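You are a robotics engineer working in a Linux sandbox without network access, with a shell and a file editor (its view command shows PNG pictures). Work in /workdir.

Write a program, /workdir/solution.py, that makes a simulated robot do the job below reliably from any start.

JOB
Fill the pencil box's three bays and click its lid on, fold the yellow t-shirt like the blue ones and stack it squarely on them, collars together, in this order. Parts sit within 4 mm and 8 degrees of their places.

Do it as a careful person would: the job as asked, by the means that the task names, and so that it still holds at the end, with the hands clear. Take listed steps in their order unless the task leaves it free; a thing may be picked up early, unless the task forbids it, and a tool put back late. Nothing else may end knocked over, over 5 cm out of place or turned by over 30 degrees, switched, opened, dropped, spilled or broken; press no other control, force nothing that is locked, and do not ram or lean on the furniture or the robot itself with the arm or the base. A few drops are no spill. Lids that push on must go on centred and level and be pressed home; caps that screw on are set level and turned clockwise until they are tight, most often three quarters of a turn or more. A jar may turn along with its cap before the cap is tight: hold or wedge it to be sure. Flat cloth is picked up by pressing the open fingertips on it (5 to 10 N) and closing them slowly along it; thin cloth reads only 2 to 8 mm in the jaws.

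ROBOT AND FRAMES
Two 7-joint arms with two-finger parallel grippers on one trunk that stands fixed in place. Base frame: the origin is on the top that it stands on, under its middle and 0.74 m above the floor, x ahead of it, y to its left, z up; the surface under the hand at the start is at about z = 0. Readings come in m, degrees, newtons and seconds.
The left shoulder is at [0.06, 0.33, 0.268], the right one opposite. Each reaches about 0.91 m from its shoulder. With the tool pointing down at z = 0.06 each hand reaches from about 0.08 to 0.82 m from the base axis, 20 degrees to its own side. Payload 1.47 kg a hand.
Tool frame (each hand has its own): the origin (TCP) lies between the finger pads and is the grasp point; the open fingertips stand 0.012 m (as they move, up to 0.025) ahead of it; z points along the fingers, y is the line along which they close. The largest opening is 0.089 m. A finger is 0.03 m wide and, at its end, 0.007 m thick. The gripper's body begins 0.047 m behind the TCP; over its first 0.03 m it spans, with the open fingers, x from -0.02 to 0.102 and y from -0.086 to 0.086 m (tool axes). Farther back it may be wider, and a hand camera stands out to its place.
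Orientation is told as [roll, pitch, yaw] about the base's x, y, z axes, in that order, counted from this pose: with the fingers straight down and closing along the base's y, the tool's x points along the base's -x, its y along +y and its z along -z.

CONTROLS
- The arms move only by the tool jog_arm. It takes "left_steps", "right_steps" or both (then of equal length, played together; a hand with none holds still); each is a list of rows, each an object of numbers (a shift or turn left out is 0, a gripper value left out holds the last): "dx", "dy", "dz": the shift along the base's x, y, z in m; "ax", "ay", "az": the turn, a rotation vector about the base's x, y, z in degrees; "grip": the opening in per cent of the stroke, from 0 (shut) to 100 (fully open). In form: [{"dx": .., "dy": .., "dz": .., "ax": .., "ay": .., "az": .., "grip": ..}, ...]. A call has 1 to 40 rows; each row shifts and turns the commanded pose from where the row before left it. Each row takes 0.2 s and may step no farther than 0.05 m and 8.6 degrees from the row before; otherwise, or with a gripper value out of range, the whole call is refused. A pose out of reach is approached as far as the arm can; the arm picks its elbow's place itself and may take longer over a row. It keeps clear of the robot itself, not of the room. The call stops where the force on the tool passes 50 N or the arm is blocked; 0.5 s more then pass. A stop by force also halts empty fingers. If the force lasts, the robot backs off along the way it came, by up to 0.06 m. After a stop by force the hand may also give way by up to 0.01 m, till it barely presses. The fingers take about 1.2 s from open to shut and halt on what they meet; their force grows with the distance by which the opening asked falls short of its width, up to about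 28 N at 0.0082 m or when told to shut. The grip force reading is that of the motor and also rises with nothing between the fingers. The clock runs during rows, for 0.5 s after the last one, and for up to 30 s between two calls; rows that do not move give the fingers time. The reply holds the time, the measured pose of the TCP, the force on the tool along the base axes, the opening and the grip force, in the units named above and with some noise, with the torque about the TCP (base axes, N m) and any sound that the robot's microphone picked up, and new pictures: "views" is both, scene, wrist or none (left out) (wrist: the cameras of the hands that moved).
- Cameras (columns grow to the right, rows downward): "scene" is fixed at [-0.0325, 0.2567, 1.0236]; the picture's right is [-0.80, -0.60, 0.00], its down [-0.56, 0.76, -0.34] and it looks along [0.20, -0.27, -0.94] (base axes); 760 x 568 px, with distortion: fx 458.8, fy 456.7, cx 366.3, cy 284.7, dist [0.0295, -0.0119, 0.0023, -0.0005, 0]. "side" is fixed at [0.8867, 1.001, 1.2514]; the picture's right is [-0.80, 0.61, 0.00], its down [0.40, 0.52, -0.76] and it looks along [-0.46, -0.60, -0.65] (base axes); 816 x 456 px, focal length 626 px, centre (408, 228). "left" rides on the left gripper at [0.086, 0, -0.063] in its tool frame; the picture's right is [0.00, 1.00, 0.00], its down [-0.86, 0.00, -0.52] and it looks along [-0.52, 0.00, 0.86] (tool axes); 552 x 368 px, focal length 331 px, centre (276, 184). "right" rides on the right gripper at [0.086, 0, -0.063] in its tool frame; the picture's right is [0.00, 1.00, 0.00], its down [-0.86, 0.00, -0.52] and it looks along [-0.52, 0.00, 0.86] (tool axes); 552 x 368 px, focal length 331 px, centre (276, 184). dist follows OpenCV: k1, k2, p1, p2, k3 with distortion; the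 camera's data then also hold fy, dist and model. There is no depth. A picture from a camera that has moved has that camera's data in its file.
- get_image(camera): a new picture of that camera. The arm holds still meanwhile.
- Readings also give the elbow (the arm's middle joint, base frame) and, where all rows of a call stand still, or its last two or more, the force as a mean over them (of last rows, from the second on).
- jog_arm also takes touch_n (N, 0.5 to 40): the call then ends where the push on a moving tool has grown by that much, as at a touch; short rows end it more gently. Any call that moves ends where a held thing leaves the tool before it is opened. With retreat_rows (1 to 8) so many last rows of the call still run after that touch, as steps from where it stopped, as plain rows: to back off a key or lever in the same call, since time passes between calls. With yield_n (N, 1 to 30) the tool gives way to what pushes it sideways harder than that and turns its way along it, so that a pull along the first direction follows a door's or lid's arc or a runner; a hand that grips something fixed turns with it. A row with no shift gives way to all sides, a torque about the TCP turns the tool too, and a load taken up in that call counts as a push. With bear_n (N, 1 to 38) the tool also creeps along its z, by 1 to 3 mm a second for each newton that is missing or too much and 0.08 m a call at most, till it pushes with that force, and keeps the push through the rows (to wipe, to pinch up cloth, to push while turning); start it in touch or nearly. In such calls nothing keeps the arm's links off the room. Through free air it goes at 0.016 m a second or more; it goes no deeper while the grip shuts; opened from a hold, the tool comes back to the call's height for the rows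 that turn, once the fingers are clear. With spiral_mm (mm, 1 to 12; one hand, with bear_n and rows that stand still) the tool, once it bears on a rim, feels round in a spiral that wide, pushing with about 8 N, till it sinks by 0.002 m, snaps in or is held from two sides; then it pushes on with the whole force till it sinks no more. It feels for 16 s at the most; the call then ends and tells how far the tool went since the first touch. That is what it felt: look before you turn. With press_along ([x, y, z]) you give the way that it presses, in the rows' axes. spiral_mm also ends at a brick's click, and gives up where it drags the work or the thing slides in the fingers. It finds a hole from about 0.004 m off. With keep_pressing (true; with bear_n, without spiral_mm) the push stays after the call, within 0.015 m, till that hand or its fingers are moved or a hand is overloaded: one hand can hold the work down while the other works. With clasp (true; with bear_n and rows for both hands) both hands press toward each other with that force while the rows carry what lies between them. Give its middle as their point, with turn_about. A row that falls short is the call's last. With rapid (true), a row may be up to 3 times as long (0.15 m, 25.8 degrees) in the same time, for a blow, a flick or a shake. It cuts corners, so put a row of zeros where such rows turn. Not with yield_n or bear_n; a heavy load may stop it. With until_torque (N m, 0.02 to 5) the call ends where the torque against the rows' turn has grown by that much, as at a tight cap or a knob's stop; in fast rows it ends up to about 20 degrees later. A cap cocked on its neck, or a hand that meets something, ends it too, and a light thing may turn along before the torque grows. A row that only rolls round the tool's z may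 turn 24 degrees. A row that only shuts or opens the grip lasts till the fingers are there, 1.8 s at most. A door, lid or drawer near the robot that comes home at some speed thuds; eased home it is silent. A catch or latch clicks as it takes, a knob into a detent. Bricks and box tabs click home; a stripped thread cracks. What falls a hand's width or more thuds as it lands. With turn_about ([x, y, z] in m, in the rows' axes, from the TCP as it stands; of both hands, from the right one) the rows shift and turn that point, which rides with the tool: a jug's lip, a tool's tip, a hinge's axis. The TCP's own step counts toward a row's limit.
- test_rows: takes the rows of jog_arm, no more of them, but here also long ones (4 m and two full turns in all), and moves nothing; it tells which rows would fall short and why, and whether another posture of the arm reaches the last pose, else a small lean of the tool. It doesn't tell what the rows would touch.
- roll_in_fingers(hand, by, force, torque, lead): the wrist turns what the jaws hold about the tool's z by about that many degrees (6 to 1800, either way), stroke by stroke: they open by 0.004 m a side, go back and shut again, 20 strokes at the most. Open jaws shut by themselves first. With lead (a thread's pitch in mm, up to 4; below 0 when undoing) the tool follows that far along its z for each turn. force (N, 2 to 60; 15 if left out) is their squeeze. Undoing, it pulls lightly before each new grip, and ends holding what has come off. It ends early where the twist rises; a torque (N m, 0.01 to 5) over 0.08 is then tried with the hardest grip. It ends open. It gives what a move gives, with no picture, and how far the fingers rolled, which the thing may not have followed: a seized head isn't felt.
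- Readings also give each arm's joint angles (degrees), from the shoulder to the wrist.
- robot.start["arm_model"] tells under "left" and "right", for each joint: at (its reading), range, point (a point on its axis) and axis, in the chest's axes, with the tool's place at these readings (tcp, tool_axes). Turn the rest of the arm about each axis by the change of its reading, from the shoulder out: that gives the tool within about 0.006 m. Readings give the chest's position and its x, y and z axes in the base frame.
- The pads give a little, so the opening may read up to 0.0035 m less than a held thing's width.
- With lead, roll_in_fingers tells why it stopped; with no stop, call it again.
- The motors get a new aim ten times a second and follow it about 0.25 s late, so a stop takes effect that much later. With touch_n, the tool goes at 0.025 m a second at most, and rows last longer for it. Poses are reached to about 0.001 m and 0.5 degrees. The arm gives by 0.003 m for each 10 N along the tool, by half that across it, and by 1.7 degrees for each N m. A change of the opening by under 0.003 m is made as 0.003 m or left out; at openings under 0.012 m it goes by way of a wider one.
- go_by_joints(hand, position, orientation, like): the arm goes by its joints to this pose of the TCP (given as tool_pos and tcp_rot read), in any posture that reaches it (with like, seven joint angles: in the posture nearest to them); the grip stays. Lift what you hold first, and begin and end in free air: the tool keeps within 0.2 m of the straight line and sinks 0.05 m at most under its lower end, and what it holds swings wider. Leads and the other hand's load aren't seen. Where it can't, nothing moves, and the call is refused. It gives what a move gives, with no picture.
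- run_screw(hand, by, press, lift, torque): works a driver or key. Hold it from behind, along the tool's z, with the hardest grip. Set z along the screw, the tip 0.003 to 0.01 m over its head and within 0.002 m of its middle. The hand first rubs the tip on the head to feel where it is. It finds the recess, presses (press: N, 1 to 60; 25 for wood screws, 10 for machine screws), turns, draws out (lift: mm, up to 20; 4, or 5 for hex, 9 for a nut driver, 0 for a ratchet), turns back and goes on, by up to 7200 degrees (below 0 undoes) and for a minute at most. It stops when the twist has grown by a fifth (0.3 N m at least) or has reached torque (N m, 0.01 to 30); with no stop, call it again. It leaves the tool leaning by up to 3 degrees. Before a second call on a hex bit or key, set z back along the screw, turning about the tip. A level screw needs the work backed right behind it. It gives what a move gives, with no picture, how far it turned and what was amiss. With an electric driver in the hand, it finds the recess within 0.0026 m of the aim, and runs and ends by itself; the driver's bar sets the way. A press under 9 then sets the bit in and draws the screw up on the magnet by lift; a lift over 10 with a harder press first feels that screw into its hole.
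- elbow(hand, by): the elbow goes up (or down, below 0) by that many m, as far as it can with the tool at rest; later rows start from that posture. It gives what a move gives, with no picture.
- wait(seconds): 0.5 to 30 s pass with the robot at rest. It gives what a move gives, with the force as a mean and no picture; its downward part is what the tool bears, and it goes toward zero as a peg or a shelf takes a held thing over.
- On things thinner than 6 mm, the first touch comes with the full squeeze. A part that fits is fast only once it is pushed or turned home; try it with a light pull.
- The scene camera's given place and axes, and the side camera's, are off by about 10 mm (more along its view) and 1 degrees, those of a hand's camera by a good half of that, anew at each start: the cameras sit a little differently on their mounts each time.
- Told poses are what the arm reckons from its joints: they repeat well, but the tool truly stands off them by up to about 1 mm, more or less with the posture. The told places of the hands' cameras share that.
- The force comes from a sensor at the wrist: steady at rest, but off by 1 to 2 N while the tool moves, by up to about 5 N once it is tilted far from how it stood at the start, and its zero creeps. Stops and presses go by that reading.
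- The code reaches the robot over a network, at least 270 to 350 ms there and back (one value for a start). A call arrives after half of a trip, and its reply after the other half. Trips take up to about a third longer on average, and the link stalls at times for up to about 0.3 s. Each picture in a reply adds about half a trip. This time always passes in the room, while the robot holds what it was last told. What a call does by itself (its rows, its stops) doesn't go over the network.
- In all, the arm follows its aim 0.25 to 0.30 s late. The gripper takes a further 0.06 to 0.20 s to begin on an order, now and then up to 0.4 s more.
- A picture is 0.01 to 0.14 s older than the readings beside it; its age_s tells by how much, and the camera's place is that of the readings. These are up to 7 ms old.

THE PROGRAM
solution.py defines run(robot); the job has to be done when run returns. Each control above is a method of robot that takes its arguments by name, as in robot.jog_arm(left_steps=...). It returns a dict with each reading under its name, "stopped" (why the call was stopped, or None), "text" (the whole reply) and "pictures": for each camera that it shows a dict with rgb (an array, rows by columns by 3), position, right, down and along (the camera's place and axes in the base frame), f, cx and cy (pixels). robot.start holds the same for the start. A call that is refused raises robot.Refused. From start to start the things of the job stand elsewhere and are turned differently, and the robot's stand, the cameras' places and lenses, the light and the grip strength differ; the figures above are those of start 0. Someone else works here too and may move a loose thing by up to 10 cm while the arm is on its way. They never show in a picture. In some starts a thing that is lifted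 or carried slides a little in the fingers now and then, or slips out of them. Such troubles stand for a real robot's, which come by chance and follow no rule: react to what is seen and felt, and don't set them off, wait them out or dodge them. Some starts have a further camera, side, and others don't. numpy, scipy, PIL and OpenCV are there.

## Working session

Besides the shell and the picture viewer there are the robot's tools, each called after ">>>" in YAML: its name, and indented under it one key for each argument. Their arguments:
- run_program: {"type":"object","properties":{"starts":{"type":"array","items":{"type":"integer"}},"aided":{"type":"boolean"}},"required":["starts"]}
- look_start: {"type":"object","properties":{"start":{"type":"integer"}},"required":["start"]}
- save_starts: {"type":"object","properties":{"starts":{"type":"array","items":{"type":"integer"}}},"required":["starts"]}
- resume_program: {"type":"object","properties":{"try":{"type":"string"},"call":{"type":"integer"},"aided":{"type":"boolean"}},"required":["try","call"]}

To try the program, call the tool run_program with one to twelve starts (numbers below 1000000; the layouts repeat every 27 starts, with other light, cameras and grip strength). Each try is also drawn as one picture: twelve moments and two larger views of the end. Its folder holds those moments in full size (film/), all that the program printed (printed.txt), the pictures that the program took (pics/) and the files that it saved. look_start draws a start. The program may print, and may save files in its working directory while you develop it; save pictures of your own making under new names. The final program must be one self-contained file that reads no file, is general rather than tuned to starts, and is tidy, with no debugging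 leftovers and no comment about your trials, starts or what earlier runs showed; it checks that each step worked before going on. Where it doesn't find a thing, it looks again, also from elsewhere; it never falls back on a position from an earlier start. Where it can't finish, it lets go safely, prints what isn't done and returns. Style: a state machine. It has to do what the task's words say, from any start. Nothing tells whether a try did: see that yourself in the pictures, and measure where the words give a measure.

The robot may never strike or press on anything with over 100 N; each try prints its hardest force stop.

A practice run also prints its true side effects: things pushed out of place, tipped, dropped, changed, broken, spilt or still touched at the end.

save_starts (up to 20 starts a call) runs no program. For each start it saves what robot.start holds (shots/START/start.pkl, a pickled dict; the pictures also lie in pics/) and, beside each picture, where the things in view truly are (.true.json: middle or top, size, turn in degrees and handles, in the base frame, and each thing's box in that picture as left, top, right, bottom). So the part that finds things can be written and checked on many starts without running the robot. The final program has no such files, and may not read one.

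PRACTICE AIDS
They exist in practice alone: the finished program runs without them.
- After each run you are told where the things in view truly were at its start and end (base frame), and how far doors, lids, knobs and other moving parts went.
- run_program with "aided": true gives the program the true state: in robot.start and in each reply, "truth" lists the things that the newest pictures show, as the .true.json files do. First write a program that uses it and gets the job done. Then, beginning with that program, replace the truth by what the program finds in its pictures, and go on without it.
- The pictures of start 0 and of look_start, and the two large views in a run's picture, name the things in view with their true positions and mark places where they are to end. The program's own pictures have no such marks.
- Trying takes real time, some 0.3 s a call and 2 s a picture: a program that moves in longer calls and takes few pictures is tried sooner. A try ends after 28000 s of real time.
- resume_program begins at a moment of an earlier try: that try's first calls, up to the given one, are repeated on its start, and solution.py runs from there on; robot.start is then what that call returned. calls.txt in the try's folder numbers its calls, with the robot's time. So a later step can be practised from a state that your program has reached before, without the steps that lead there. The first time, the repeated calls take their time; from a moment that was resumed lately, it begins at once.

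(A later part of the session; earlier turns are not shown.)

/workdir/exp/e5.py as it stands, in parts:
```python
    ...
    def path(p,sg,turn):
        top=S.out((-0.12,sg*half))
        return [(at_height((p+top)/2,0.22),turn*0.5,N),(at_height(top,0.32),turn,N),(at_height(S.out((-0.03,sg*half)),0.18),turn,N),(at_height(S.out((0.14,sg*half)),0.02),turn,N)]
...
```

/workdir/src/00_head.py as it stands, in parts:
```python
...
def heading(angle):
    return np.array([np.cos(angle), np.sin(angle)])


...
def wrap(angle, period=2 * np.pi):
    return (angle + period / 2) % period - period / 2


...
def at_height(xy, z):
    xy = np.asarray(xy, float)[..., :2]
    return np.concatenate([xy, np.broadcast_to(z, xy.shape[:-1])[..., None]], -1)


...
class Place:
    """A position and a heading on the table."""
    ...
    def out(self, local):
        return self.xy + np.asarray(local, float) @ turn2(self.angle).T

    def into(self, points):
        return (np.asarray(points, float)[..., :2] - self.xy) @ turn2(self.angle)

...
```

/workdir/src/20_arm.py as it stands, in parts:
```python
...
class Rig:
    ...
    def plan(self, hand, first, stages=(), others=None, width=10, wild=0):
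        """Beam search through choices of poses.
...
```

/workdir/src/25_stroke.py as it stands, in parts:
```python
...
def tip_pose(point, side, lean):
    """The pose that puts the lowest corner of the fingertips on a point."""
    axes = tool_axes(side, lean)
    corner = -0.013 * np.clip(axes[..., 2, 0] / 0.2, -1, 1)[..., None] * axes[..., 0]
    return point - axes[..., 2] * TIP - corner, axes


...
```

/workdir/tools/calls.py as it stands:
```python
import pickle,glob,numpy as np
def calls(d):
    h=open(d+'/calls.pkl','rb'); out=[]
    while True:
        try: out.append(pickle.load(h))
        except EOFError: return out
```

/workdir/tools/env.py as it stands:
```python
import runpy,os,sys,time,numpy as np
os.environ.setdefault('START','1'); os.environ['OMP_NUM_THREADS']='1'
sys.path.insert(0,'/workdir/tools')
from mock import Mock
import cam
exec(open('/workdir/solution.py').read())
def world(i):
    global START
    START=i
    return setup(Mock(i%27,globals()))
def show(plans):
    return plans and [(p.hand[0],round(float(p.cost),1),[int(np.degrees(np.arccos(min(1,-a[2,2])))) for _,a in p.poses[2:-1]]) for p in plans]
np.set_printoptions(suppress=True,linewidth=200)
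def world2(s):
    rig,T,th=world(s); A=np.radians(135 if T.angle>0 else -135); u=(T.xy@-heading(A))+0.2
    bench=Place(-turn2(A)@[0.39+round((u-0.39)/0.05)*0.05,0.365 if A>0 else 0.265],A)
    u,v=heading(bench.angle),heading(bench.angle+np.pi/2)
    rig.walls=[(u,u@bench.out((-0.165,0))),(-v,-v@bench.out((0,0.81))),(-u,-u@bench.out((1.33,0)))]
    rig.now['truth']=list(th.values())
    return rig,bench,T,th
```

View /workdir/view/a.png

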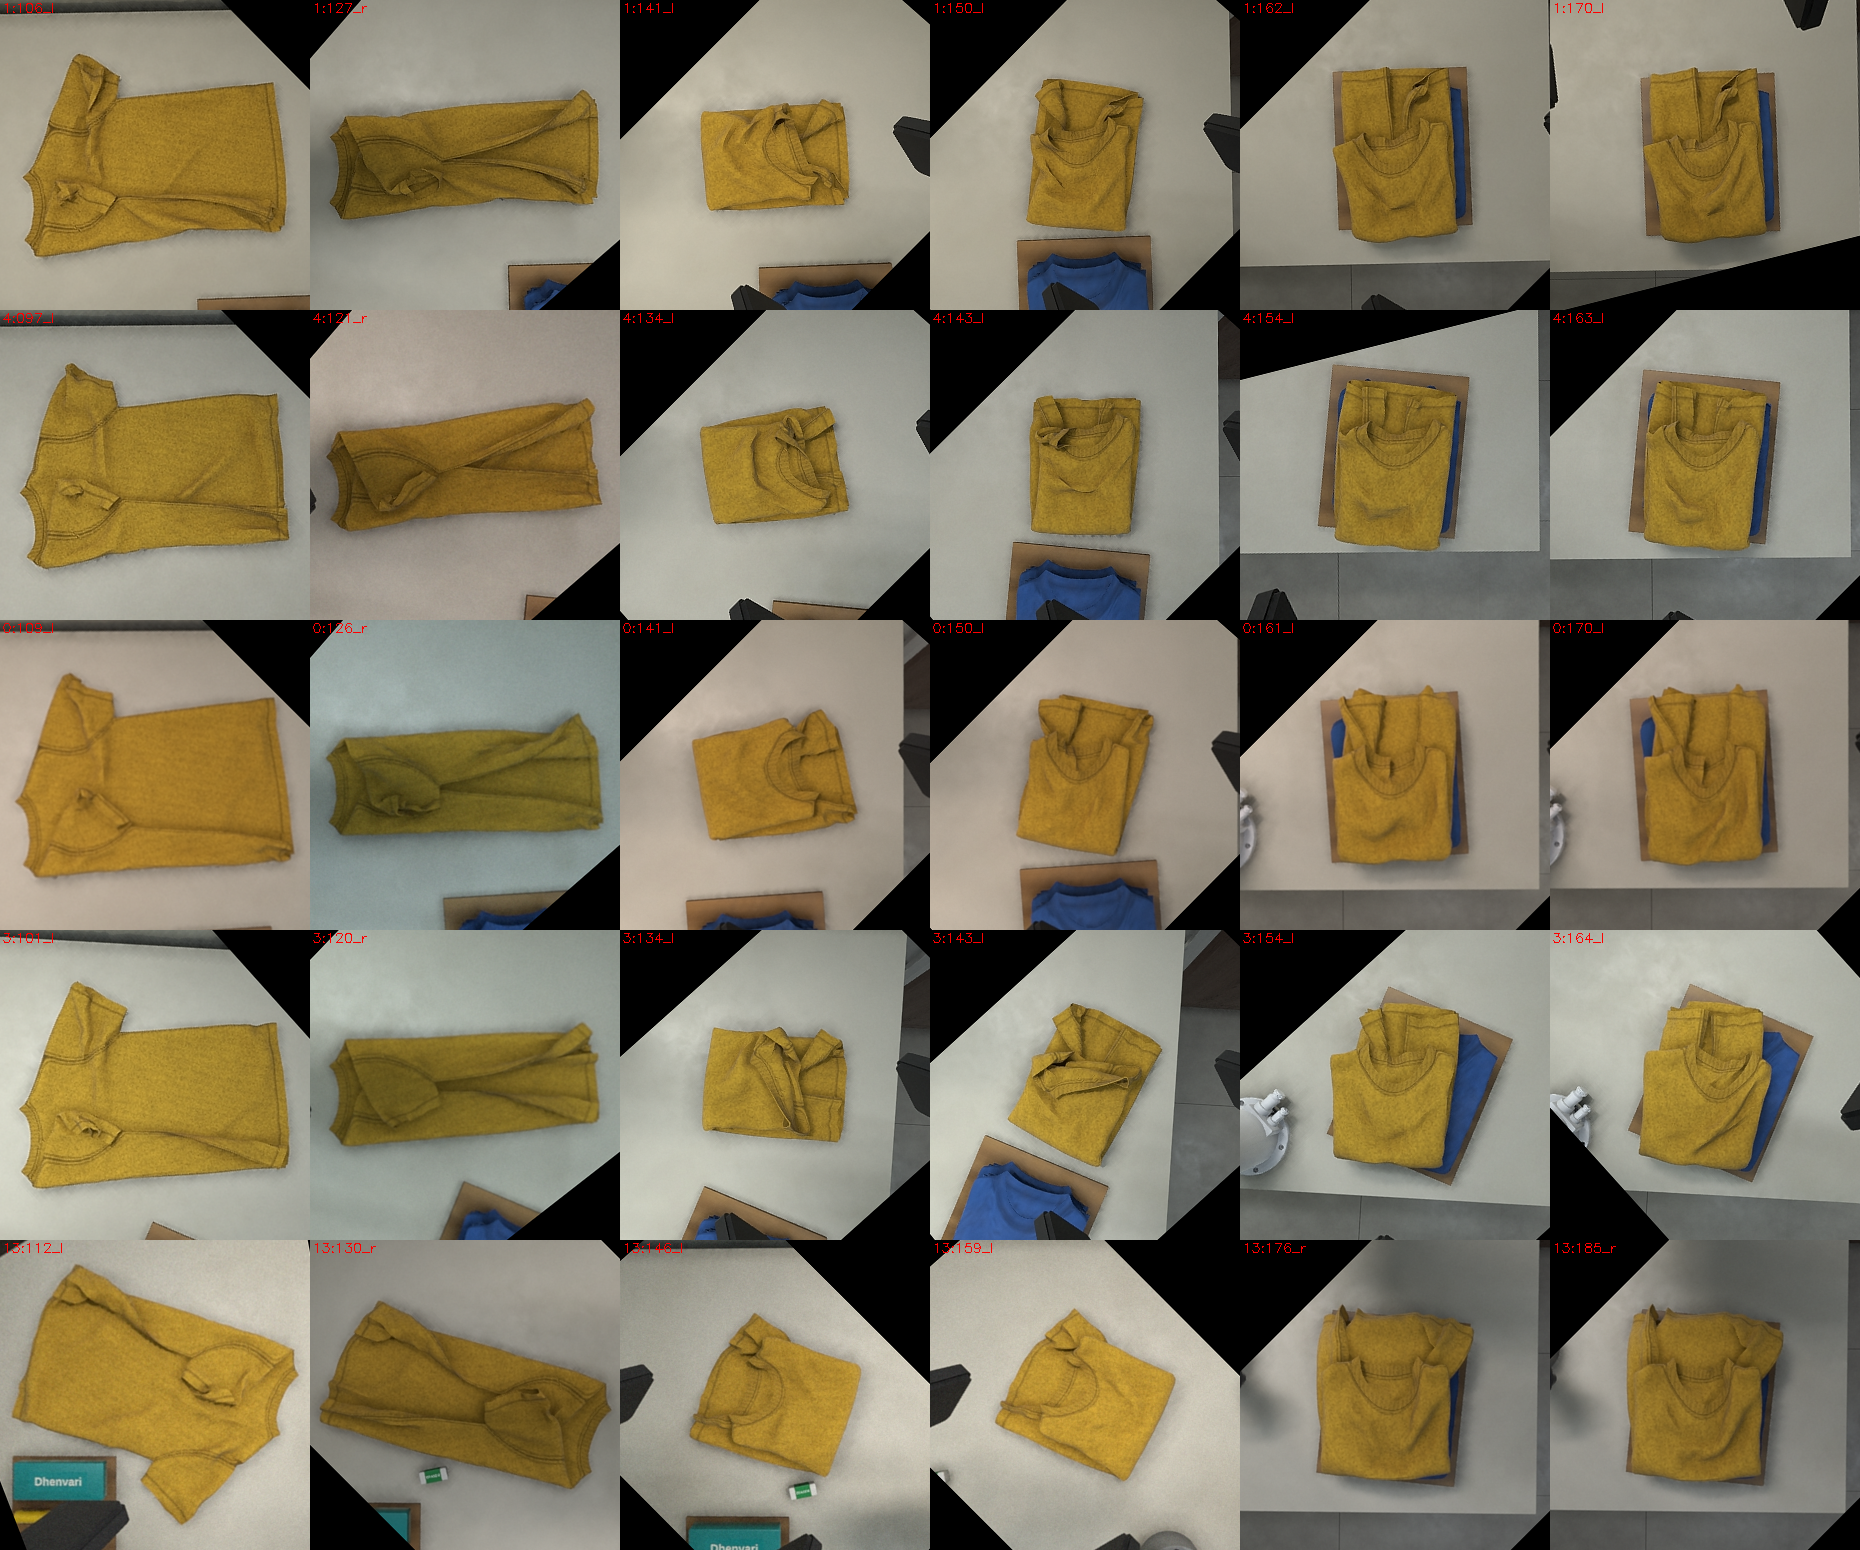

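```bash
cd /workdir && ls runs/019_start3/pics | grep png | tr '\n' ' '; ls runs/019_start3/film; tail -42 runs/019_start3/log.txt | cut -c1-230; cat tools/shots.py
```

```text
000_left.png 000_right.png 000_scene.png 000_side.png 005_left.png 009_right.png 026_left.png 050_left.png 077_left.png 101_left.png 120_right.png 134_left.png 143_left.png 154_left.png 164_left.png 00_0s.png
01_20s.png
02_38s.png
03_59s.png
04_83s.png
05_105s.png
06_137s.png
07_160s.png
08_195s.png
09_230s.png
10_274s.png
11_321s.png
  #103 jog_arm real 1.8 (1407) t=271.4  ('l', [-0.453, 0.2799, 0.3193], [0.0, 0.9, -0.2], 0.0888)  
  #104 get_image real 1.3 (1408) t=None   
    shirt {'centre': [-0.458, 0.234, 0.015], 'top_z': 0.064, 'own_corners': [[-0.581, 0.23, 0.019], [-0.532, 0.336, 0.018], [-0.47, 0.246, 0.017], [-0.449, 0.281, 0.014]], 'lies_open': 0.26, 'neck': [-0.455, 0.251, 0.047]}
PACKET (-0.4723, 0.2422, 133.7 deg) [0.22440631 0.17058574] 0.967639749139945
PLANS [('l', 0.1, [0, 0])]
  #105 go_by_joints real 2.7 (1411) t=274.4  ('l', [-0.4721, 0.2423, 0.1044], [-0.1, 0.0, -0.1], 0.0888)  
  #106 jog_arm real 1.7 (1413) t=275.5  ('l', [-0.4722, 0.2422, 0.1047], [0.1, -0.1, 0.2], 0.0888)  
  #107 jog_arm real 8.5 (1421) t=277.1  ('l', [-0.4731, 0.2424, 0.0262], [0.4, -0.2, 2.2], 0.0888)  
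  #108 jog_arm real 26.9 (1448) t=280.0  ('l', [-0.4433, 0.3322, 0.0245], [0.3, -1.1, 2.8], 0.0892)  
  #109 jog_arm real 13.1 (1461) t=281.5  ('l', [-0.4434, 0.3327, 0.1092], [0.1, -0.2, -0.1], 0.0888)  
  #110 go_by_joints real 7.1 (1469) t=284.3  ('l', [-0.4437, 0.3811, 0.3194], [-0.2, 1.1, 0.2], 0.0888)  
  #111 jog_arm real 0.9 (1469) t=285.4  ('l', [-0.4437, 0.3811, 0.3196], [0.3, 0.9, -0.1], 0.0888)  
  #112 get_image real 1.2 (1471) t=None   
    shirt {'centre': [-0.432, 0.345, 0.014], 'top_z': 0.063, 'own_corners': [[-0.479, 0.23, 0.018], [-0.556, 0.318, 0.018], [-0.447, 0.338, 0.016], [-0.472, 0.371, 0.014]], 'lies_open': 0.27, 'neck': [-0.451, 0.351, 0.049]}
PACKET (-0.4508, 0.3336, -159.5 deg) [0.22576054 0.17039854] 0.9717237703739477
PLANS [('l', 0.6, [0, 17, 22, 32, 32])]
  #113 go_by_joints real 3.2 (1474) t=288.3  ('l', [-0.361, 0.3673, 0.0941], [-0.1, 0.2, 0.3], 0.0888)  
  #114 jog_arm real 1.9 (1476) t=290.0  ('l', [-0.3612, 0.3671, 0.094], [0.0, -0.3, 0.2], 0.0496)  
  #115 jog_arm real 9.2 (1485) t=291.4  ('l', [-0.3614, 0.3674, 0.0341], [0.3, -0.5, 4.6], 0.05)  
  #116 jog_arm real 30.7 (1516) t=293.9  ('l', [-0.3817, 0.3608, 0.0355], [1.5, 0.2, 10.9], 0.0104)  
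  #117 jog_arm real 57.9 (1574) t=297.6  ('l', [-0.1062, 0.4997, 0.0859], [-1.9, -0.2, 4.5], 0.0076)  
  #118 jog_arm real 27.3 (1601) t=299.6  ('l', [-0.1063, 0.4999, 0.0857], [0.2, 1.2, 0.1], 0.0396)  
  #119 jog_arm real 11.8 (1613) t=300.9  ('l', [-0.1095, 0.5156, 0.1592], [-0.2, 0.9, 0.1], 0.0396)  
  #120 go_by_joints real 6.4 (1619) t=302.9  ('l', [-0.1936, 0.5058, 0.368], [0.0, 1.1, -0.1], 0.0396)  
  #121 jog_arm real 1.8 (1621) t=304.8  ('l', [-0.1935, 0.506, 0.3677], [-0.1, 1.1, -0.2], 0.0888)  
  #122 get_image real 1.3 (1622) t=None   
    shirt {'centre': [-0.158, 0.443, 0.06], 'top_z': 0.085, 'own_corners': [[-0.199, 0.323, 0.063], [-0.252, 0.366, 0.066], [-0.163, 0.433, 0.059], [-0.201, 0.456, 0.062]], 'lies_open': 0.26, 'neck': [-0.203, 0.4, 0.056]}
PACKET (-0.1739, 0.4192, -138.0 deg) [0.23176258 0.17324341] 0.9047892540795608
ONPILE [-0.00033875  0.04295691] 15.500000000000004
PLANS [('l', 0.3, [0, 0])]
  #123 go_by_joints real 2.9 (1626) t=307.8  ('l', [-0.1778, 0.4059, 0.1227], [-0.1, 1.1, -0.3], 0.0888)  
  #124 go_by_joints real 7.2 (1633) t=310.0  ('l', [-0.174, 0.4193, 0.1497], [0.2, 0.0, 0.2], 0.0888)  
  #125 jog_arm real 1.2 (1634) t=311.1  ('l', [-0.1741, 0.4194, 0.1497], [0.0, -0.3, 0.1], 0.0888)  
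  #126 jog_arm real 7.7 (1642) t=312.7  ('l', [-0.1734, 0.4189, 0.0734], [-0.2, -0.3, 2.1], 0.0888)  
  #127 jog_arm real 17.4 (1659) t=314.2  ('l', [-0.1928, 0.4572, 0.0719], [0.9, -1.2, 2.0], 0.0888)  
  #128 jog_arm real 12.5 (1672) t=315.7  ('l', [-0.1929, 0.4568, 0.1547], [0.0, -0.1, 0.0], 0.0888)  
  #129 go_by_joints real 6.1 (1678) t=319.6  ('l', [-0.2229, 0.4196, 0.3674], [0.2, 0.4, -0.2], 0.0888)  
  #130 jog_arm real 1.0 (1679) t=320.7  ('l', [-0.2229, 0.4196, 0.3672], [0.0, 0.2, -0.3], 0.0888)  
  #131 get_image real 1.2 (1680) t=None   
    shirt {'centre': [-0.16, 0.448, 0.06], 'top_z': 0.09, 'own_corners': [[-0.249, 0.354, 0.063], [-0.252, 0.369, 0.065], [-0.167, 0.436, 0.058], [-0.203, 0.46, 0.062]], 'lies_open': 0.26, 'neck': [-0.222, 0.431, 0.058]}
PACKET (-0.1759, 0.4314, -141.8 deg) [0.23623854 0.1739243 ] 0.905582928467494
ONPILE [-0.00397671  0.03118702] 11.749999999999982
import sys,glob,os,cv2,numpy as np
sys.path.insert(0,'/workdir/tools')
from cam import *
from calls import calls
def shots(d):
    """[(file, picture, truth dict)] for the get_image calls of hand cameras"""
    C=[(a['camera'],r) for c,a,r in calls(d) if c=='get_image' and a['camera'] in('left','right')]
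    F=[f for f in sorted(glob.glob(d+'/pics/*_left.png')+glob.glob(d+'/pics/*_right.png')) if not os.path.exists(f.rsplit('_',1)[0]+'_scene.png')]
    return [(f,loadpic(f),{t['name']:t for t in r.get('truth',[])}) for f,(h,r) in zip(F[len(F)-len(C):],C)]
def plan_view(p,c,a,half,size,z=0.004):
    R=np.array([[np.cos(a),-np.sin(a)],[np.sin(a),np.cos(a)]])
    X,Y=np.meshgrid(np.linspace(-half,half,size),np.linspace(half,-half,size))
    W=np.stack([X,Y],-1)@R.T+c
    uv=proj(p,np.dstack([W,0*X+z])).astype(np.float32)-0.5
    im=cv2.remap(p['rgb'],uv[...,0],uv[...,1],cv2.INTER_CUBIC)[:,:,::-1].copy()
    def px(P):
        q=(np.array(P[:2])-c)@R; return int((q[0]+half)/2/half*size),int((half-q[1])/2/half*size)
    return im,px
def tile(ims,cols,out):
    while len(ims)%cols: ims.append(ims[0]*0)
    cv2.imwrite(out,np.vstack([np.hstack(ims[k:k+cols]) for k in range(0,len(ims),cols)]))
```

View /workdir/runs/019_start3/film.png

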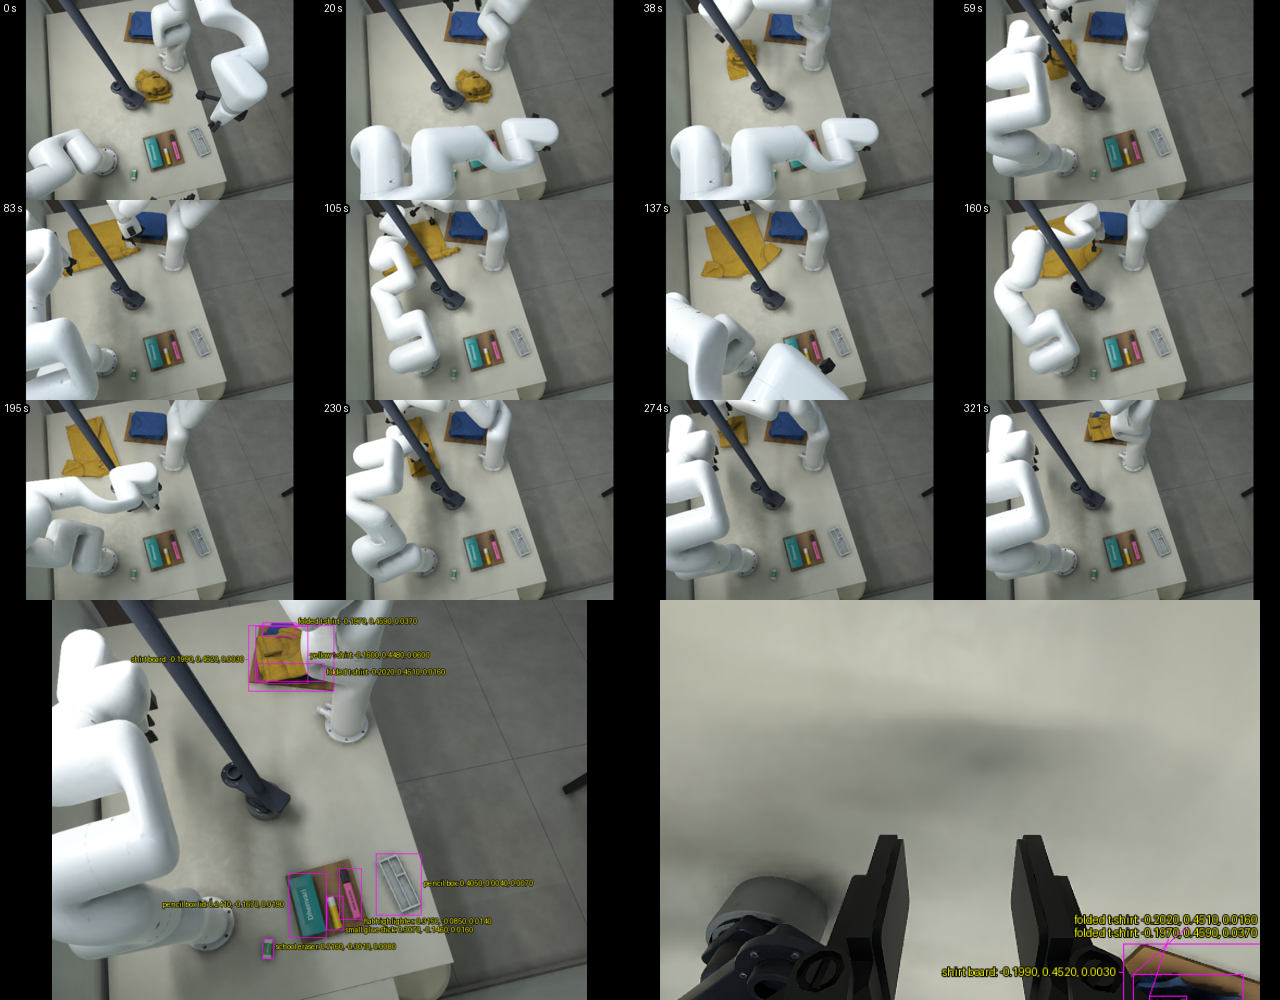

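```bash
cd /workdir && grep -n -A32 "^SIDE 1" runs/019_start8/log.txt | cut -c1-200 | head -70; grep -n -A24 "^SIDE 1" runs/019_start7/log.txt | cut -c1-200 | head -50;  grep -n -A24 "^SIDE 1" runs/019_start4/log.txt | cut -c1-200 | head -50
```

```text
75:SIDE 1 [0.02279038 0.12760518] [0.32631473 0.19531666]
76-PLANS [('l', 1.7, [11, 11, 11, 17, 17]), ('r', 5.8, [23, 17, 17, 32, 46])]
77-  #63 go_by_joints real 5.5 (845) t=169.6  ('r', [0.1626, -0.1716, 0.5103], [0.3, -0.1, 0.4], 0.0357)  
78-  #64 go_by_joints real 2.4 (848) t=172.2  ('r', [-0.168, 0.134, 0.3223], [-0.1, -0.4, 0.2], 0.0357)  
79-  #65 go_by_joints real 3.4 (851) t=174.3  ('r', [-0.1612, 0.2682, 0.0967], [-0.4, -0.4, 0.8], 0.0357)  
80-  #66 go_by_joints real 1.9 (853) t=176.5  ('l', [-0.4535, 0.3917, 0.0961], [0.0, 0.2, 0.2], 0.0887)  
81-  #67 jog_arm real 1.9 (855) t=178.3  ('l', [-0.4535, 0.3915, 0.0961], [0.0, 0.4, 0.3], 0.0304) ('r', [-0.1609, 0.2684, 0.0972], [-0.1, -0.1, 1.0], 0.0304)  
82-  #68 jog_arm real 6.9 (862) t=180.0  ('l', [-0.4535, 0.3909, 0.0303], [0.3, 0.6, 4.2], 0.0304) ('r', [-0.1614, 0.2702, 0.032], [0.3, -0.7, 4.6], 0.0304)  
83-  #69 jog_arm real 77.2 (939) t=187.0  ('l', [-0.4552, 0.3909, 0.03], [0.3, -0.5, 6.9], 0.0037) ('r', [-0.1625, 0.2704, 0.0317], [-0.2, -0.6, 7.4], 0.0053)  
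84-  #70 jog_arm real 37.9 (977) t=190.6  ('l', [-0.4878, 0.3337, 0.033], [0.8, 0.9, 4.2], 0.0037) ('r', [-0.2641, 0.1217, 0.0323], [0.6, 0.1, 7.7], 0.004)  
85-  #71 jog_arm real 20.4 (997) t=193.3  ('l', [-0.488, 0.3342, 0.0346], [0.0, 0.3, 0.8], 0.0344) ('r', [-0.2643, 0.1219, 0.0343], [-0.8, -1.0, 3.1], 0.0357)  
86-  #72 jog_arm real 11.4 (1009) t=195.3  ('l', [-0.4912, 0.3246, 0.1057], [-0.4, 0.4, 0.2], 0.0344) ('r', [-0.2448, 0.1286, 0.0932], [-0.6, -0.8, 0.6], 0.0353)  
87-SETBACK no free way for the right arm
88-Traceback (most recent call last):
89-  File "solution.py", line 1768, in tr
90-    try: return f()
91-                ~^^
92-  File "solution.py", line 1783, in <lambda>
93-    tr(lambda:L.fold_side(L.see(L.frame.out(SHIRT*1.04-(0.01,0)),0.53),-1))
94-                          ~~~~~^^^^^^^^^^^^^^^^^^^^^^^^^^^^^^^^^^^^^^^
95-  File "solution.py", line 1527, in see
96-    shape = Shape(look(self.rig, at_height(outline, z), distance), np.mean(outline, 0)[:2], z)
97-                  ~~~~^^^^^^^^^^^^^^^^^^^^^^^^^^^^^^^^^^^^^^^^^^^
98-  File "solution.py", line 780, in look
99-    rig.stand_clear(other_hand(plan.hand), plan.postures, sight)
100-    ~~~~~~~~~~~~~~~^^^^^^^^^^^^^^^^^^^^^^^^^^^^^^^^^^^^^^^^^^^^^
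101-  File "solution.py", line 632, in stand_clear
102-    self.travel(Plan(hand, [], [next(direct, q[np.argmin(cost)])], 0))
103-    ~~~~~~~~~~~^^^^^^^^^^^^^^^^^^^^^^^^^^^^^^^^^^^^^^^^^^^^^^^^^^^^^^^
104-  File "solution.py", line 591, in travel
105-    route = route or self.joint_route(hand, plan.postures[0], floor)
106-                     ~~~~~~~~~~~~~~~~^^^^^^^^^^^^^^^^^^^^^^^^^^^^^^^
107-  File "solution.py", line 529, in joint_route
66:SIDE 1 [0.02261747 0.12517957] [0.31754906 0.21803135]
67-PLANS [('l', 1.4, [0, 18, 18, 0, 18]), ('r', 6.8, [36, 46, 17, 32, 32])]
68-  #54 go_by_joints real 3.7 (868) t=132.6  ('l', [-0.3631, 0.4838, 0.1994], [-0.4, 0.1, 0.0], 0.0889)  
69-  #55 go_by_joints real 5.8 (880) t=139.9  ('l', [-0.4557, 0.396, 0.0933], [-0.1, 0.1, -0.2], 0.0889)  
70-SETBACK no free way for the right arm
71:SIDE 1 [0.02261747 0.12517957] [0.31754906 0.21803135]
72-PLANS [('l', 0.2, [0, 4, 12, 22, 31]), ('r', 7.4, [23, 32, 26, 17, 17])]
73-  #56 go_by_joints real 7.6 (894) t=149.0  ('l', [-0.3633, 0.4835, 0.1997], [-0.2, -0.1, -0.1], 0.0889)  
74-  #57 go_by_joints real 4.7 (901) t=154.3  ('r', [-0.2972, 0.1058, 0.3877], [0.0, 0.3, 0.1], 0.0351)  
75-  #58 jog_arm real 2.5 (904) t=156.5  ('r', [-0.1344, 0.2016, 0.4204], [-0.4, 0.9, 0.1], 0.0351)  
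76-  #59 jog_arm real 3.6 (907) t=159.8  ('r', [-0.1561, 0.3084, 0.0982], [0.0, 0.5, 0.4], 0.0351)  
77-  #60 go_by_joints real 3.6 (911) t=162.2  ('l', [-0.4554, 0.3959, 0.0946], [-0.2, 0.1, 0.1], 0.0889)  
78-  #61 jog_arm real 1.9 (913) t=164.3  ('l', [-0.4555, 0.3959, 0.0946], [-0.2, 0.1, 0.1], 0.0296) ('r', [-0.1556, 0.3081, 0.0978], [-0.1, 0.3, 0.1], 0.0304)  
79-  #62 jog_arm real 6.2 (919) t=165.9  ('l', [-0.4561, 0.3961, 0.0278], [0.6, -0.4, 3.4], 0.0296) ('r', [-0.1573, 0.3082, 0.0314], [0.5, -0.4, 4.5], 0.0304)  
80-  #63 jog_arm real 75.7 (995) t=173.1  ('l', [-0.4572, 0.3963, 0.0279], [0.2, 0.0, 7.1], 0.0035) ('r', [-0.1578, 0.3092, 0.0309], [0.7, -0.4, 7.0], 0.0039)  
81-  #64 jog_arm real 33.0 (1028) t=177.2  ('l', [-0.4914, 0.3384, 0.0283], [0.2, -0.2, 0.6], 0.0027) ('r', [-0.2988, 0.0978, 0.0327], [0.3, 0.8, 2.8], 0.0039)  
82-  #65 jog_arm real 13.1 (1041) t=178.9  ('l', [-0.4922, 0.338, 0.0292], [-0.7, 0.1, 2.5], 0.0355) ('r', [-0.2987, 0.0968, 0.0322], [0.1, 0.5, 2.6], 0.0355)  
83-  #66 jog_arm real 8.1 (1049) t=180.3  ('l', [-0.5021, 0.3262, 0.1024], [-0.1, -0.2, 0.2], 0.0347) ('r', [-0.2921, 0.0922, 0.1078], [0.2, 0.0, -0.1], 0.0347)  
84-  #67 go_by_joints real 5.1 (1056) t=184.6  ('r', [-0.3433, -0.1174, 0.2067], [0.5, 0.2, -0.3], 0.0347)  
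85-  #68 go_by_joints real 3.7 (1060) t=187.1  ('r', [-0.0643, -0.1545, 0.5156], [0.1, 0.3, 0.0], 0.0347)  
86-  #69 go_by_joints real 3.5 (1063) t=190.4  ('r', [0.2239, -0.2842, 0.4876], [-0.5, 0.3, -0.5], 0.0347)  
87-  #70 go_by_joints real 2.9 (1066) t=192.9  ('r', [0.1379, 0.1135, 0.3499], [0.4, 0.1, 0.0], 0.0347)  
88-  #71 go_by_joints real 2.8 (1069) t=195.4  ('l', [-0.4056, 0.2618, 0.4958], [-0.1, 0.4, -0.2], 0.0347)  
89-  #72 jog_arm real 2.9 (1072) t=197.3  ('l', [-0.4057, 0.2618, 0.4961], [-0.2, 0.2, -0.2], 0.0885)  
90-  #73 get_image real 1.4 (1073) t=None   
91-    shirt {'centre': [-0.392, 0.155, 0.006], 'top_z': 0.037, 'own_corners': [[-0.647, 0.195, 0.002], [-0.47, 0.374, 0.014], [-0.299, 0.109, 0.017], [-0.435, -0.069, 0.009]], 'lies_open': 0.71, 'nec
92-SIDE -1 [ 0.00645034 -0.13087734] [ 0.30233309 -0.23032575]
93-PLANS [('l', 2.3, [23, 23, 23, 23, 23]), ('r', 1.7, [12, 8, 8, 17, 17])]
94-  #74 go_by_joints real 5.7 (1081) t=202.7  ('r', [0.0996, -0.1678, 0.5213], [0.0, 0.4, 0.1], 0.0347)  
95-  #75 go_by_joints real 2.3 (1083) t=204.6  ('r', [-0.0841, -0.1789, 0.5018], [0.2, 0.2, -0.1], 0.0347)  
65:SIDE 1 [0.0191253  0.13451032] [0.33022252 0.23397634]
66-PLANS [('l', 0.3, [0, 4, 12, 17, 17]), ('r', 4.3, [12, 8, 8, 17, 17])]
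67-  #53 go_by_joints real 7.2 (841) t=158.8  ('r', [-0.0049, -0.1408, 0.4908], [-0.3, 0.1, 0.4], 0.0349)  
68-  #54 go_by_joints real 3.9 (845) t=162.4  ('r', [-0.1352, -0.2145, 0.4867], [0.6, 0.0, 0.3], 0.0349)  
69-  #55 go_by_joints real 3.7 (849) t=165.8  ('r', [-0.2512, -0.0354, 0.3385], [0.3, 0.5, 0.1], 0.0349)  
70-  #56 go_by_joints real 1.7 (851) t=167.5  ('r', [-0.3898, -0.0645, 0.2888], [0.1, -0.4, 0.1], 0.0349)  
71-  #57 go_by_joints real 4.0 (855) t=170.2  ('r', [-0.1612, 0.111, 0.2014], [0.7, -0.1, 0.3], 0.0349)  
72-  #58 go_by_joints real 2.2 (857) t=172.7  ('r', [-0.1517, 0.2976, 0.0957], [0.4, -0.2, -0.2], 0.0349)  
73-  #59 go_by_joints real 2.4 (859) t=174.8  ('l', [-0.4543, 0.4017, 0.0939], [-0.4, 0.3, -0.4], 0.0888)  
74-  #60 jog_arm real 2.3 (861) t=177.8  ('l', [-0.4539, 0.4018, 0.0938], [-0.1, 0.3, -0.1], 0.0304) ('r', [-0.1504, 0.2975, 0.0965], [0.6, 0.2, 0.0], 0.0296)  
75-  #61 jog_arm real 5.7 (867) t=179.4  ('l', [-0.4546, 0.4013, 0.0274], [-0.6, 0.1, 2.7], 0.0304) ('r', [-0.1509, 0.2977, 0.0295], [0.3, -0.2, 4.1], 0.03)  
76-  #62 jog_arm real 55.4 (923) t=186.5  ('l', [-0.456, 0.4006, 0.0269], [-0.9, -1.1, 6.8], 0.0027) ('r', [-0.1522, 0.2979, 0.0295], [-0.5, -0.5, 7.7], 0.0036)  
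77-  #63 jog_arm real 26.5 (949) t=189.6  ('l', [-0.504, 0.3379, 0.031], [0.3, -0.4, 0.9], 0.0027) ('r', [-0.3045, 0.0698, 0.0345], [-1.0, 0.4, 1.1], 0.0036)  
78-  #64 jog_arm real 18.2 (967) t=191.2  ('l', [-0.5044, 0.3383, 0.0324], [-0.5, 0.6, 2.7], 0.0349) ('r', [-0.305, 0.069, 0.0339], [-0.5, -0.7, 3.1], 0.0353)  
79-  #65 jog_arm real 11.0 (978) t=192.5  ('l', [-0.509, 0.3294, 0.1069], [-0.2, 0.1, -0.2], 0.0344) ('r', [-0.3023, 0.0776, 0.1106], [-0.6, -0.4, -0.4], 0.0349)  
80-  #66 go_by_joints real 10.6 (994) t=199.7  ('r', [-0.4323, 0.136, 0.4601], [0.1, 0.8, 0.6], 0.0349)  
81-  #67 go_by_joints real 5.3 (999) t=203.9  ('r', [-0.2904, -0.0907, 0.4996], [0.0, 0.2, 0.0], 0.0349)  
82-  #68 go_by_joints real 2.1 (1001) t=205.9  ('r', [-0.1264, -0.2585, 0.4527], [0.6, -1.0, 0.2], 0.0349)  
83-  #69 go_by_joints real 4.3 (1005) t=209.9  ('r', [0.23, -0.3367, 0.482], [-0.7, 0.0, 0.3], 0.0349)  
84-  #70 go_by_joints real 2.9 (1008) t=212.6  ('r', [0.2851, 0.0603, 0.1996], [-0.3, -0.1, 0.1], 0.0349)  
85-  #71 go_by_joints real 3.9 (1012) t=215.0  ('l', [-0.3467, 0.1705, 0.502], [-0.4, -0.2, -0.1], 0.0344)  
86-  #72 jog_arm real 1.8 (1014) t=216.9  ('l', [-0.3468, 0.1705, 0.5021], [-0.3, 0.2, 0.2], 0.0888)  
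87-  #73 get_image real 1.2 (1015) t=None   
88-    shirt {'centre': [-0.38, 0.127, 0.007], 'top_z': 0.03, 'own_corners': [[-0.632, 0.178, 0.002], [-0.498, 0.32, 0.018], [-0.276, 0.047, 0.025], [-0.422, -0.091, 0.012]], 'lies_open': 0.68, 'neck'
89-SIDE -1 [ 0.02089725 -0.13030503] [ 0.32600753 -0.2260725 ]
```

```bash
cd /workdir && cat > /tmp/t.py <<'E'
exec(open('/workdir/tools/env.py').read())
for s in range(27):
    rig,bench,T,th=world2(s)
    b=th.get('shirt board')
    if b: print(s,bench.into((0,0)).round(2),bench.into(b['centre']).round(3),round(np.degrees(wrap(np.radians(b['yaw'])-bench.angle))),b.get('size'),th.get('folded t-shirt',{}).get('size'))
rig,bench,T,th=world2(3)
print(np.degrees(rig.arms['left'].low),np.degrees(rig.arms['left'].high))
pile=Place((-0.199,0.455),np.radians(-153.5))
for sl in (0,0.1,0.2,0.3):
  row=[]
  for t in (-0.5,-0.25,0,0.25,0.5,0.75,1.0):
    for flip in (0,np.pi):
        side=np.array([pile.angle+np.pi/2+flip]); lean=(heading(pile.angle)*t+heading(pile.angle+np.pi/2)*sl)[None]
        p=rig.plan('left',(*tip_pose(at_height(pile.out((-0.087,0)),0.063),side,lean),np.zeros(1),side),wild=10)
        row.append(p and round(float(p.cost),1))
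  print(sl,row)
E
python3 /tmp/t.py
```

```text
[-175. -116. -175.   -3. -175.  -95. -175.] [175. 118. 175. 181. 175. 178. 175.]
0 [0.2, 0.1, 0.2, 0.2, 0.3, 0.2, 0.3, 0.4, 0.3, 0.4, 0.2, 0.3, 0.2, 0.2]
0.1 [0.2, 0.1, 0.2, 0.1, 0.3, 0.2, 0.3, 0.2, 0.2, 0.2, 0.2, 0.2, 0.2, 0.2]
0.2 [0.2, 0.1, 0.2, 0.1, 0.3, 0.2, 0.2, 0.2, 0.2, 0.2, 0.1, 0.2, 0.2, 0.2]
0.3 [0.2, 0.1, 0.2, 0.1, 0.3, 0.2, 0.2, 0.1, 0.2, 0.2, 0.1, 0.2, 0.1, 0.2]
```

```bash
cd /workdir && python3 - <<'E'
import sys; sys.path.insert(0,'tools')
from calls import *
C=calls('runs/019_start4')
for c,a,r in C:
    if c=='get_image':
        for t in r['truth']: print(t)
        break
print([t for t in C[-1][2]['truth']])
E
cat shots/0/pics/*scene.true.json | head -c 2500; ls shots/0/pics; for i in $(seq 0 26); do ls shots/$i/pics | grep -q side && echo -n "$i "; done
```

```text
{'name': 'pencil box', 'centre': [0.295, 0.096, 0.007], 'size': [0.141, 0.058, 0.014], 'yaw': 136.0, 'tilt': 0, 'foot_top_z': [0.0, 0.014]}
{'name': 'flat highlighter', 'centre': [0.244, -0.025, 0.014], 'size': [0.124, 0.019, 0.016], 'yaw': 135.0, 'tilt': 0, 'foot_top_z': [0.006, 0.022]}
{'name': 'small glue stick', 'centre': [0.234, -0.085, 0.016], 'size': [0.076, 0.019, 0.019], 'yaw': 135.0, 'tilt': 11, 'foot_top_z': [0.004, 0.027]}
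{'name': 'school eraser', 'centre': [0.335, -0.057, 0.011], 'size': [0.043, 0.019, 0.016], 'yaw': -130.0, 'tilt': 10, 'foot_top_z': [0.0, 0.023]}
{'name': 'pencil box lid', 'centre': [0.166, -0.103, 0.019], 'size': [0.141, 0.058, 0.026], 'yaw': 135.0, 'tilt': 0, 'foot_top_z': [0.006, 0.032]}
{'name': 'yellow t-shirt', 'centre': [-0.043, 0.179, 0.032], 'corners': [[0.066, 0.208, 0.004], [-0.157, 0.236, 0.008], [-0.146, 0.147, 0.002], [0.076, 0.152, 0.003]], 'top_z': 0.111, 'own_corners': [[0.013, 0.235, 0.001], [-0.035, 0.181, 0.001], [-0.145, 0.22, 0.001], [0.049, 0.158, 0.001]], 'lies_open': 0.21, 'neck': [-0.121, 0.141, 0.005]}
{'name': 'folded t-shirt', 'centre': [-0.264, 0.553, 0.037], 'size': [0.189, 0.229, 0.021], 'yaw': 130.0, 'tilt': 0, 'foot_top_z': [0.027, 0.048]}
{'name': 'folded t-shirt', 'centre': [-0.272, 0.547, 0.016], 'size': [0.189, 0.229, 0.021], 'yaw': 128.0, 'tilt': 0, 'foot_top_z': [0.004, 0.028]}
{'name': 'shirt board', 'centre': [-0.265, 0.546, 0.003], 'size': [0.22, 0.26, 0.006], 'yaw': 129.0, 'tilt': 0, 'foot_top_z': [0.0, 0.006]}
{'name': 'school things board', 'centre': [0.202, -0.067, 0.006], 'size': [0.17, 0.17, 0.011], 'yaw': 135.0, 'tilt': 0, 'foot_top_z': [0.0, 0.011]}
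[{'name': 'pencil box', 'centre': [0.295, 0.096, 0.007], 'size': [0.141, 0.058, 0.014], 'yaw': 136.0, 'tilt': 0, 'foot_top_z': [0.0, 0.014]}, {'name': 'flat highlighter', 'centre': [0.244, -0.025, 0.014], 'size': [0.124, 0.019, 0.016], 'yaw': 135.0, 'tilt': 0, 'foot_top_z': [0.006, 0.022]}, {'name': 'small glue stick', 'centre': [0.234, -0.085, 0.016], 'size': [0.076, 0.019, 0.019], 'yaw': 135.0, 'tilt': 11, 'foot_top_z': [0.004, 0.027]}, {'name': 'school eraser', 'centre': [0.335, -0.057, 0.011], 'size': [0.043, 0.019, 0.016], 'yaw': -130.0, 'tilt': 10, 'foot_top_z': [0.0, 0.023]}, {'name': 'pencil box lid', 'centre': [0.166, -0.103, 0.019], 'size': [0.141, 0.058, 0.026], 'yaw': 135.0, 'tilt': 0, 'foot_top_z': [0.006, 0.032]}, {'name': 'yellow t-shirt', 'centre': [-0.238, 0.568, 0.062], 'corners': [[-0.219, 0.679, 0.07], [-0.387, 0.552, 0.055], [-0.296, 0.429, 0.049], [-0.123, 0.568, 0.054]], 'top_z': 0.091, 'own_corners': [[-0.306, 0.455, 0.07], [-0.34, 0.51, 0.061], [-0.25, 0.541, 0.063], [-0.232, 0.581, 0.053]], 'lies_open': 0.25, 'neck': [-0.289, 0.533, 0.058]}, {'name': 'folded t-shirt', 'centre': [-0.263, 0.554, 0.037], 'size': [0.189, 0.229, 0.021], 'yaw': 131.0, 'tilt': 0, 'foot_top_z': [0.027, 0.048]}, {'name': 'folded t-shirt', 'centre': [-0.271, 0.548, 0.016], 'size': [0.189, 0.229, 0.021], 'yaw': 128.0, 'tilt': 0, 'foot_top_z': [0.004, 0.028]}, {'name': 'shirt board', 'centre': [-0.264, 0.547, 0.003], 'size': [0.22, 0.26, 0.006], 'yaw': 129.0, 'tilt': 0, 'foot_top_z': [0.0, 0.006]}]
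{"time_s": 0.0, "things": [{"name": "pencil box", "centre": [0.347, -0.022, 0.007], "size": [0.141, 0.058, 0.014], "yaw": 134.0, "tilt": 0, "foot_top_z": [0.0, 0.014], "box": [292, 226, 320, 283]}, {"name": "flat highlighter", "centre": [0.23, -0.311, 0.008], "size": [0.124, 0.019, 0.016], "yaw": -16.0, "tilt": 0, "foot_top_z": [0.0, 0.016], "box": [396, 178, 431, 217]}, {"name": "small glue stick", "centre": [0.304, -0.155, 0.016], "size": [0.076, 0.019, 0.019], "yaw": 135.0, "tilt": 11, "foot_top_z": [0.004, 0.027], "box": [347, 208, 359, 238]}, {"name": "school eraser", "centre": [0.422, -0.204, 0.008], "size": [0.043, 0.019, 0.016], "yaw": 176.0, "tilt": 0, "foot_top_z": [0.0, 0.016], "box": [320, 178, 337, 195]}, {"name": "pencil box lid", "centre": [0.237, -0.173, 0.019], "size": [0.141, 0.058, 0.026], "yaw": 135.0, "tilt": 0, "foot_top_z": [0.006, 0.032], "box": [364, 204, 396, 262]}, {"name": "yellow t-shirt", "centre": [0.015, 0.129, 0.032], "corners": [[0.122, 0.165, 0.004], [-0.102, 0.179, 0.008], [-0.086, 0.091, 0.002], [0.135, 0.109, 0.003]], "top_z": 0.111, "own_corners": [[0.068, 0.188, 0.001], [0.022, 0.131, 0.001], [-0.089, 0.164, 0.001], [0.108, 0.113, 0.001]], "lies_open": 0.2, "neck": [-0.061, 0.086, 0.005], "box": [329, 348, 428, 442]}, {"name": "school things board", "centre": [0.272, -0.138, 0.006], "size": [0.17, 0.17, 0.011], "yaw": 135.0, "tilt": 0, "foot_top_z": [0.0, 0.011], "box": [321, 204, 398, 273]}]}000_left.json
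000_left.png
000_left.true.json
000_right.json
000_right.png
000_right.true.json
000_scene.json
000_scene.png
000_scene.true.json
000_side.json
000_side.png
000_side.true.json
0 1 2 3 4 5 6 7 8 9 10 11 12 13 14 15 16 17 18 19 20 21 22 23 24 25 26 
```

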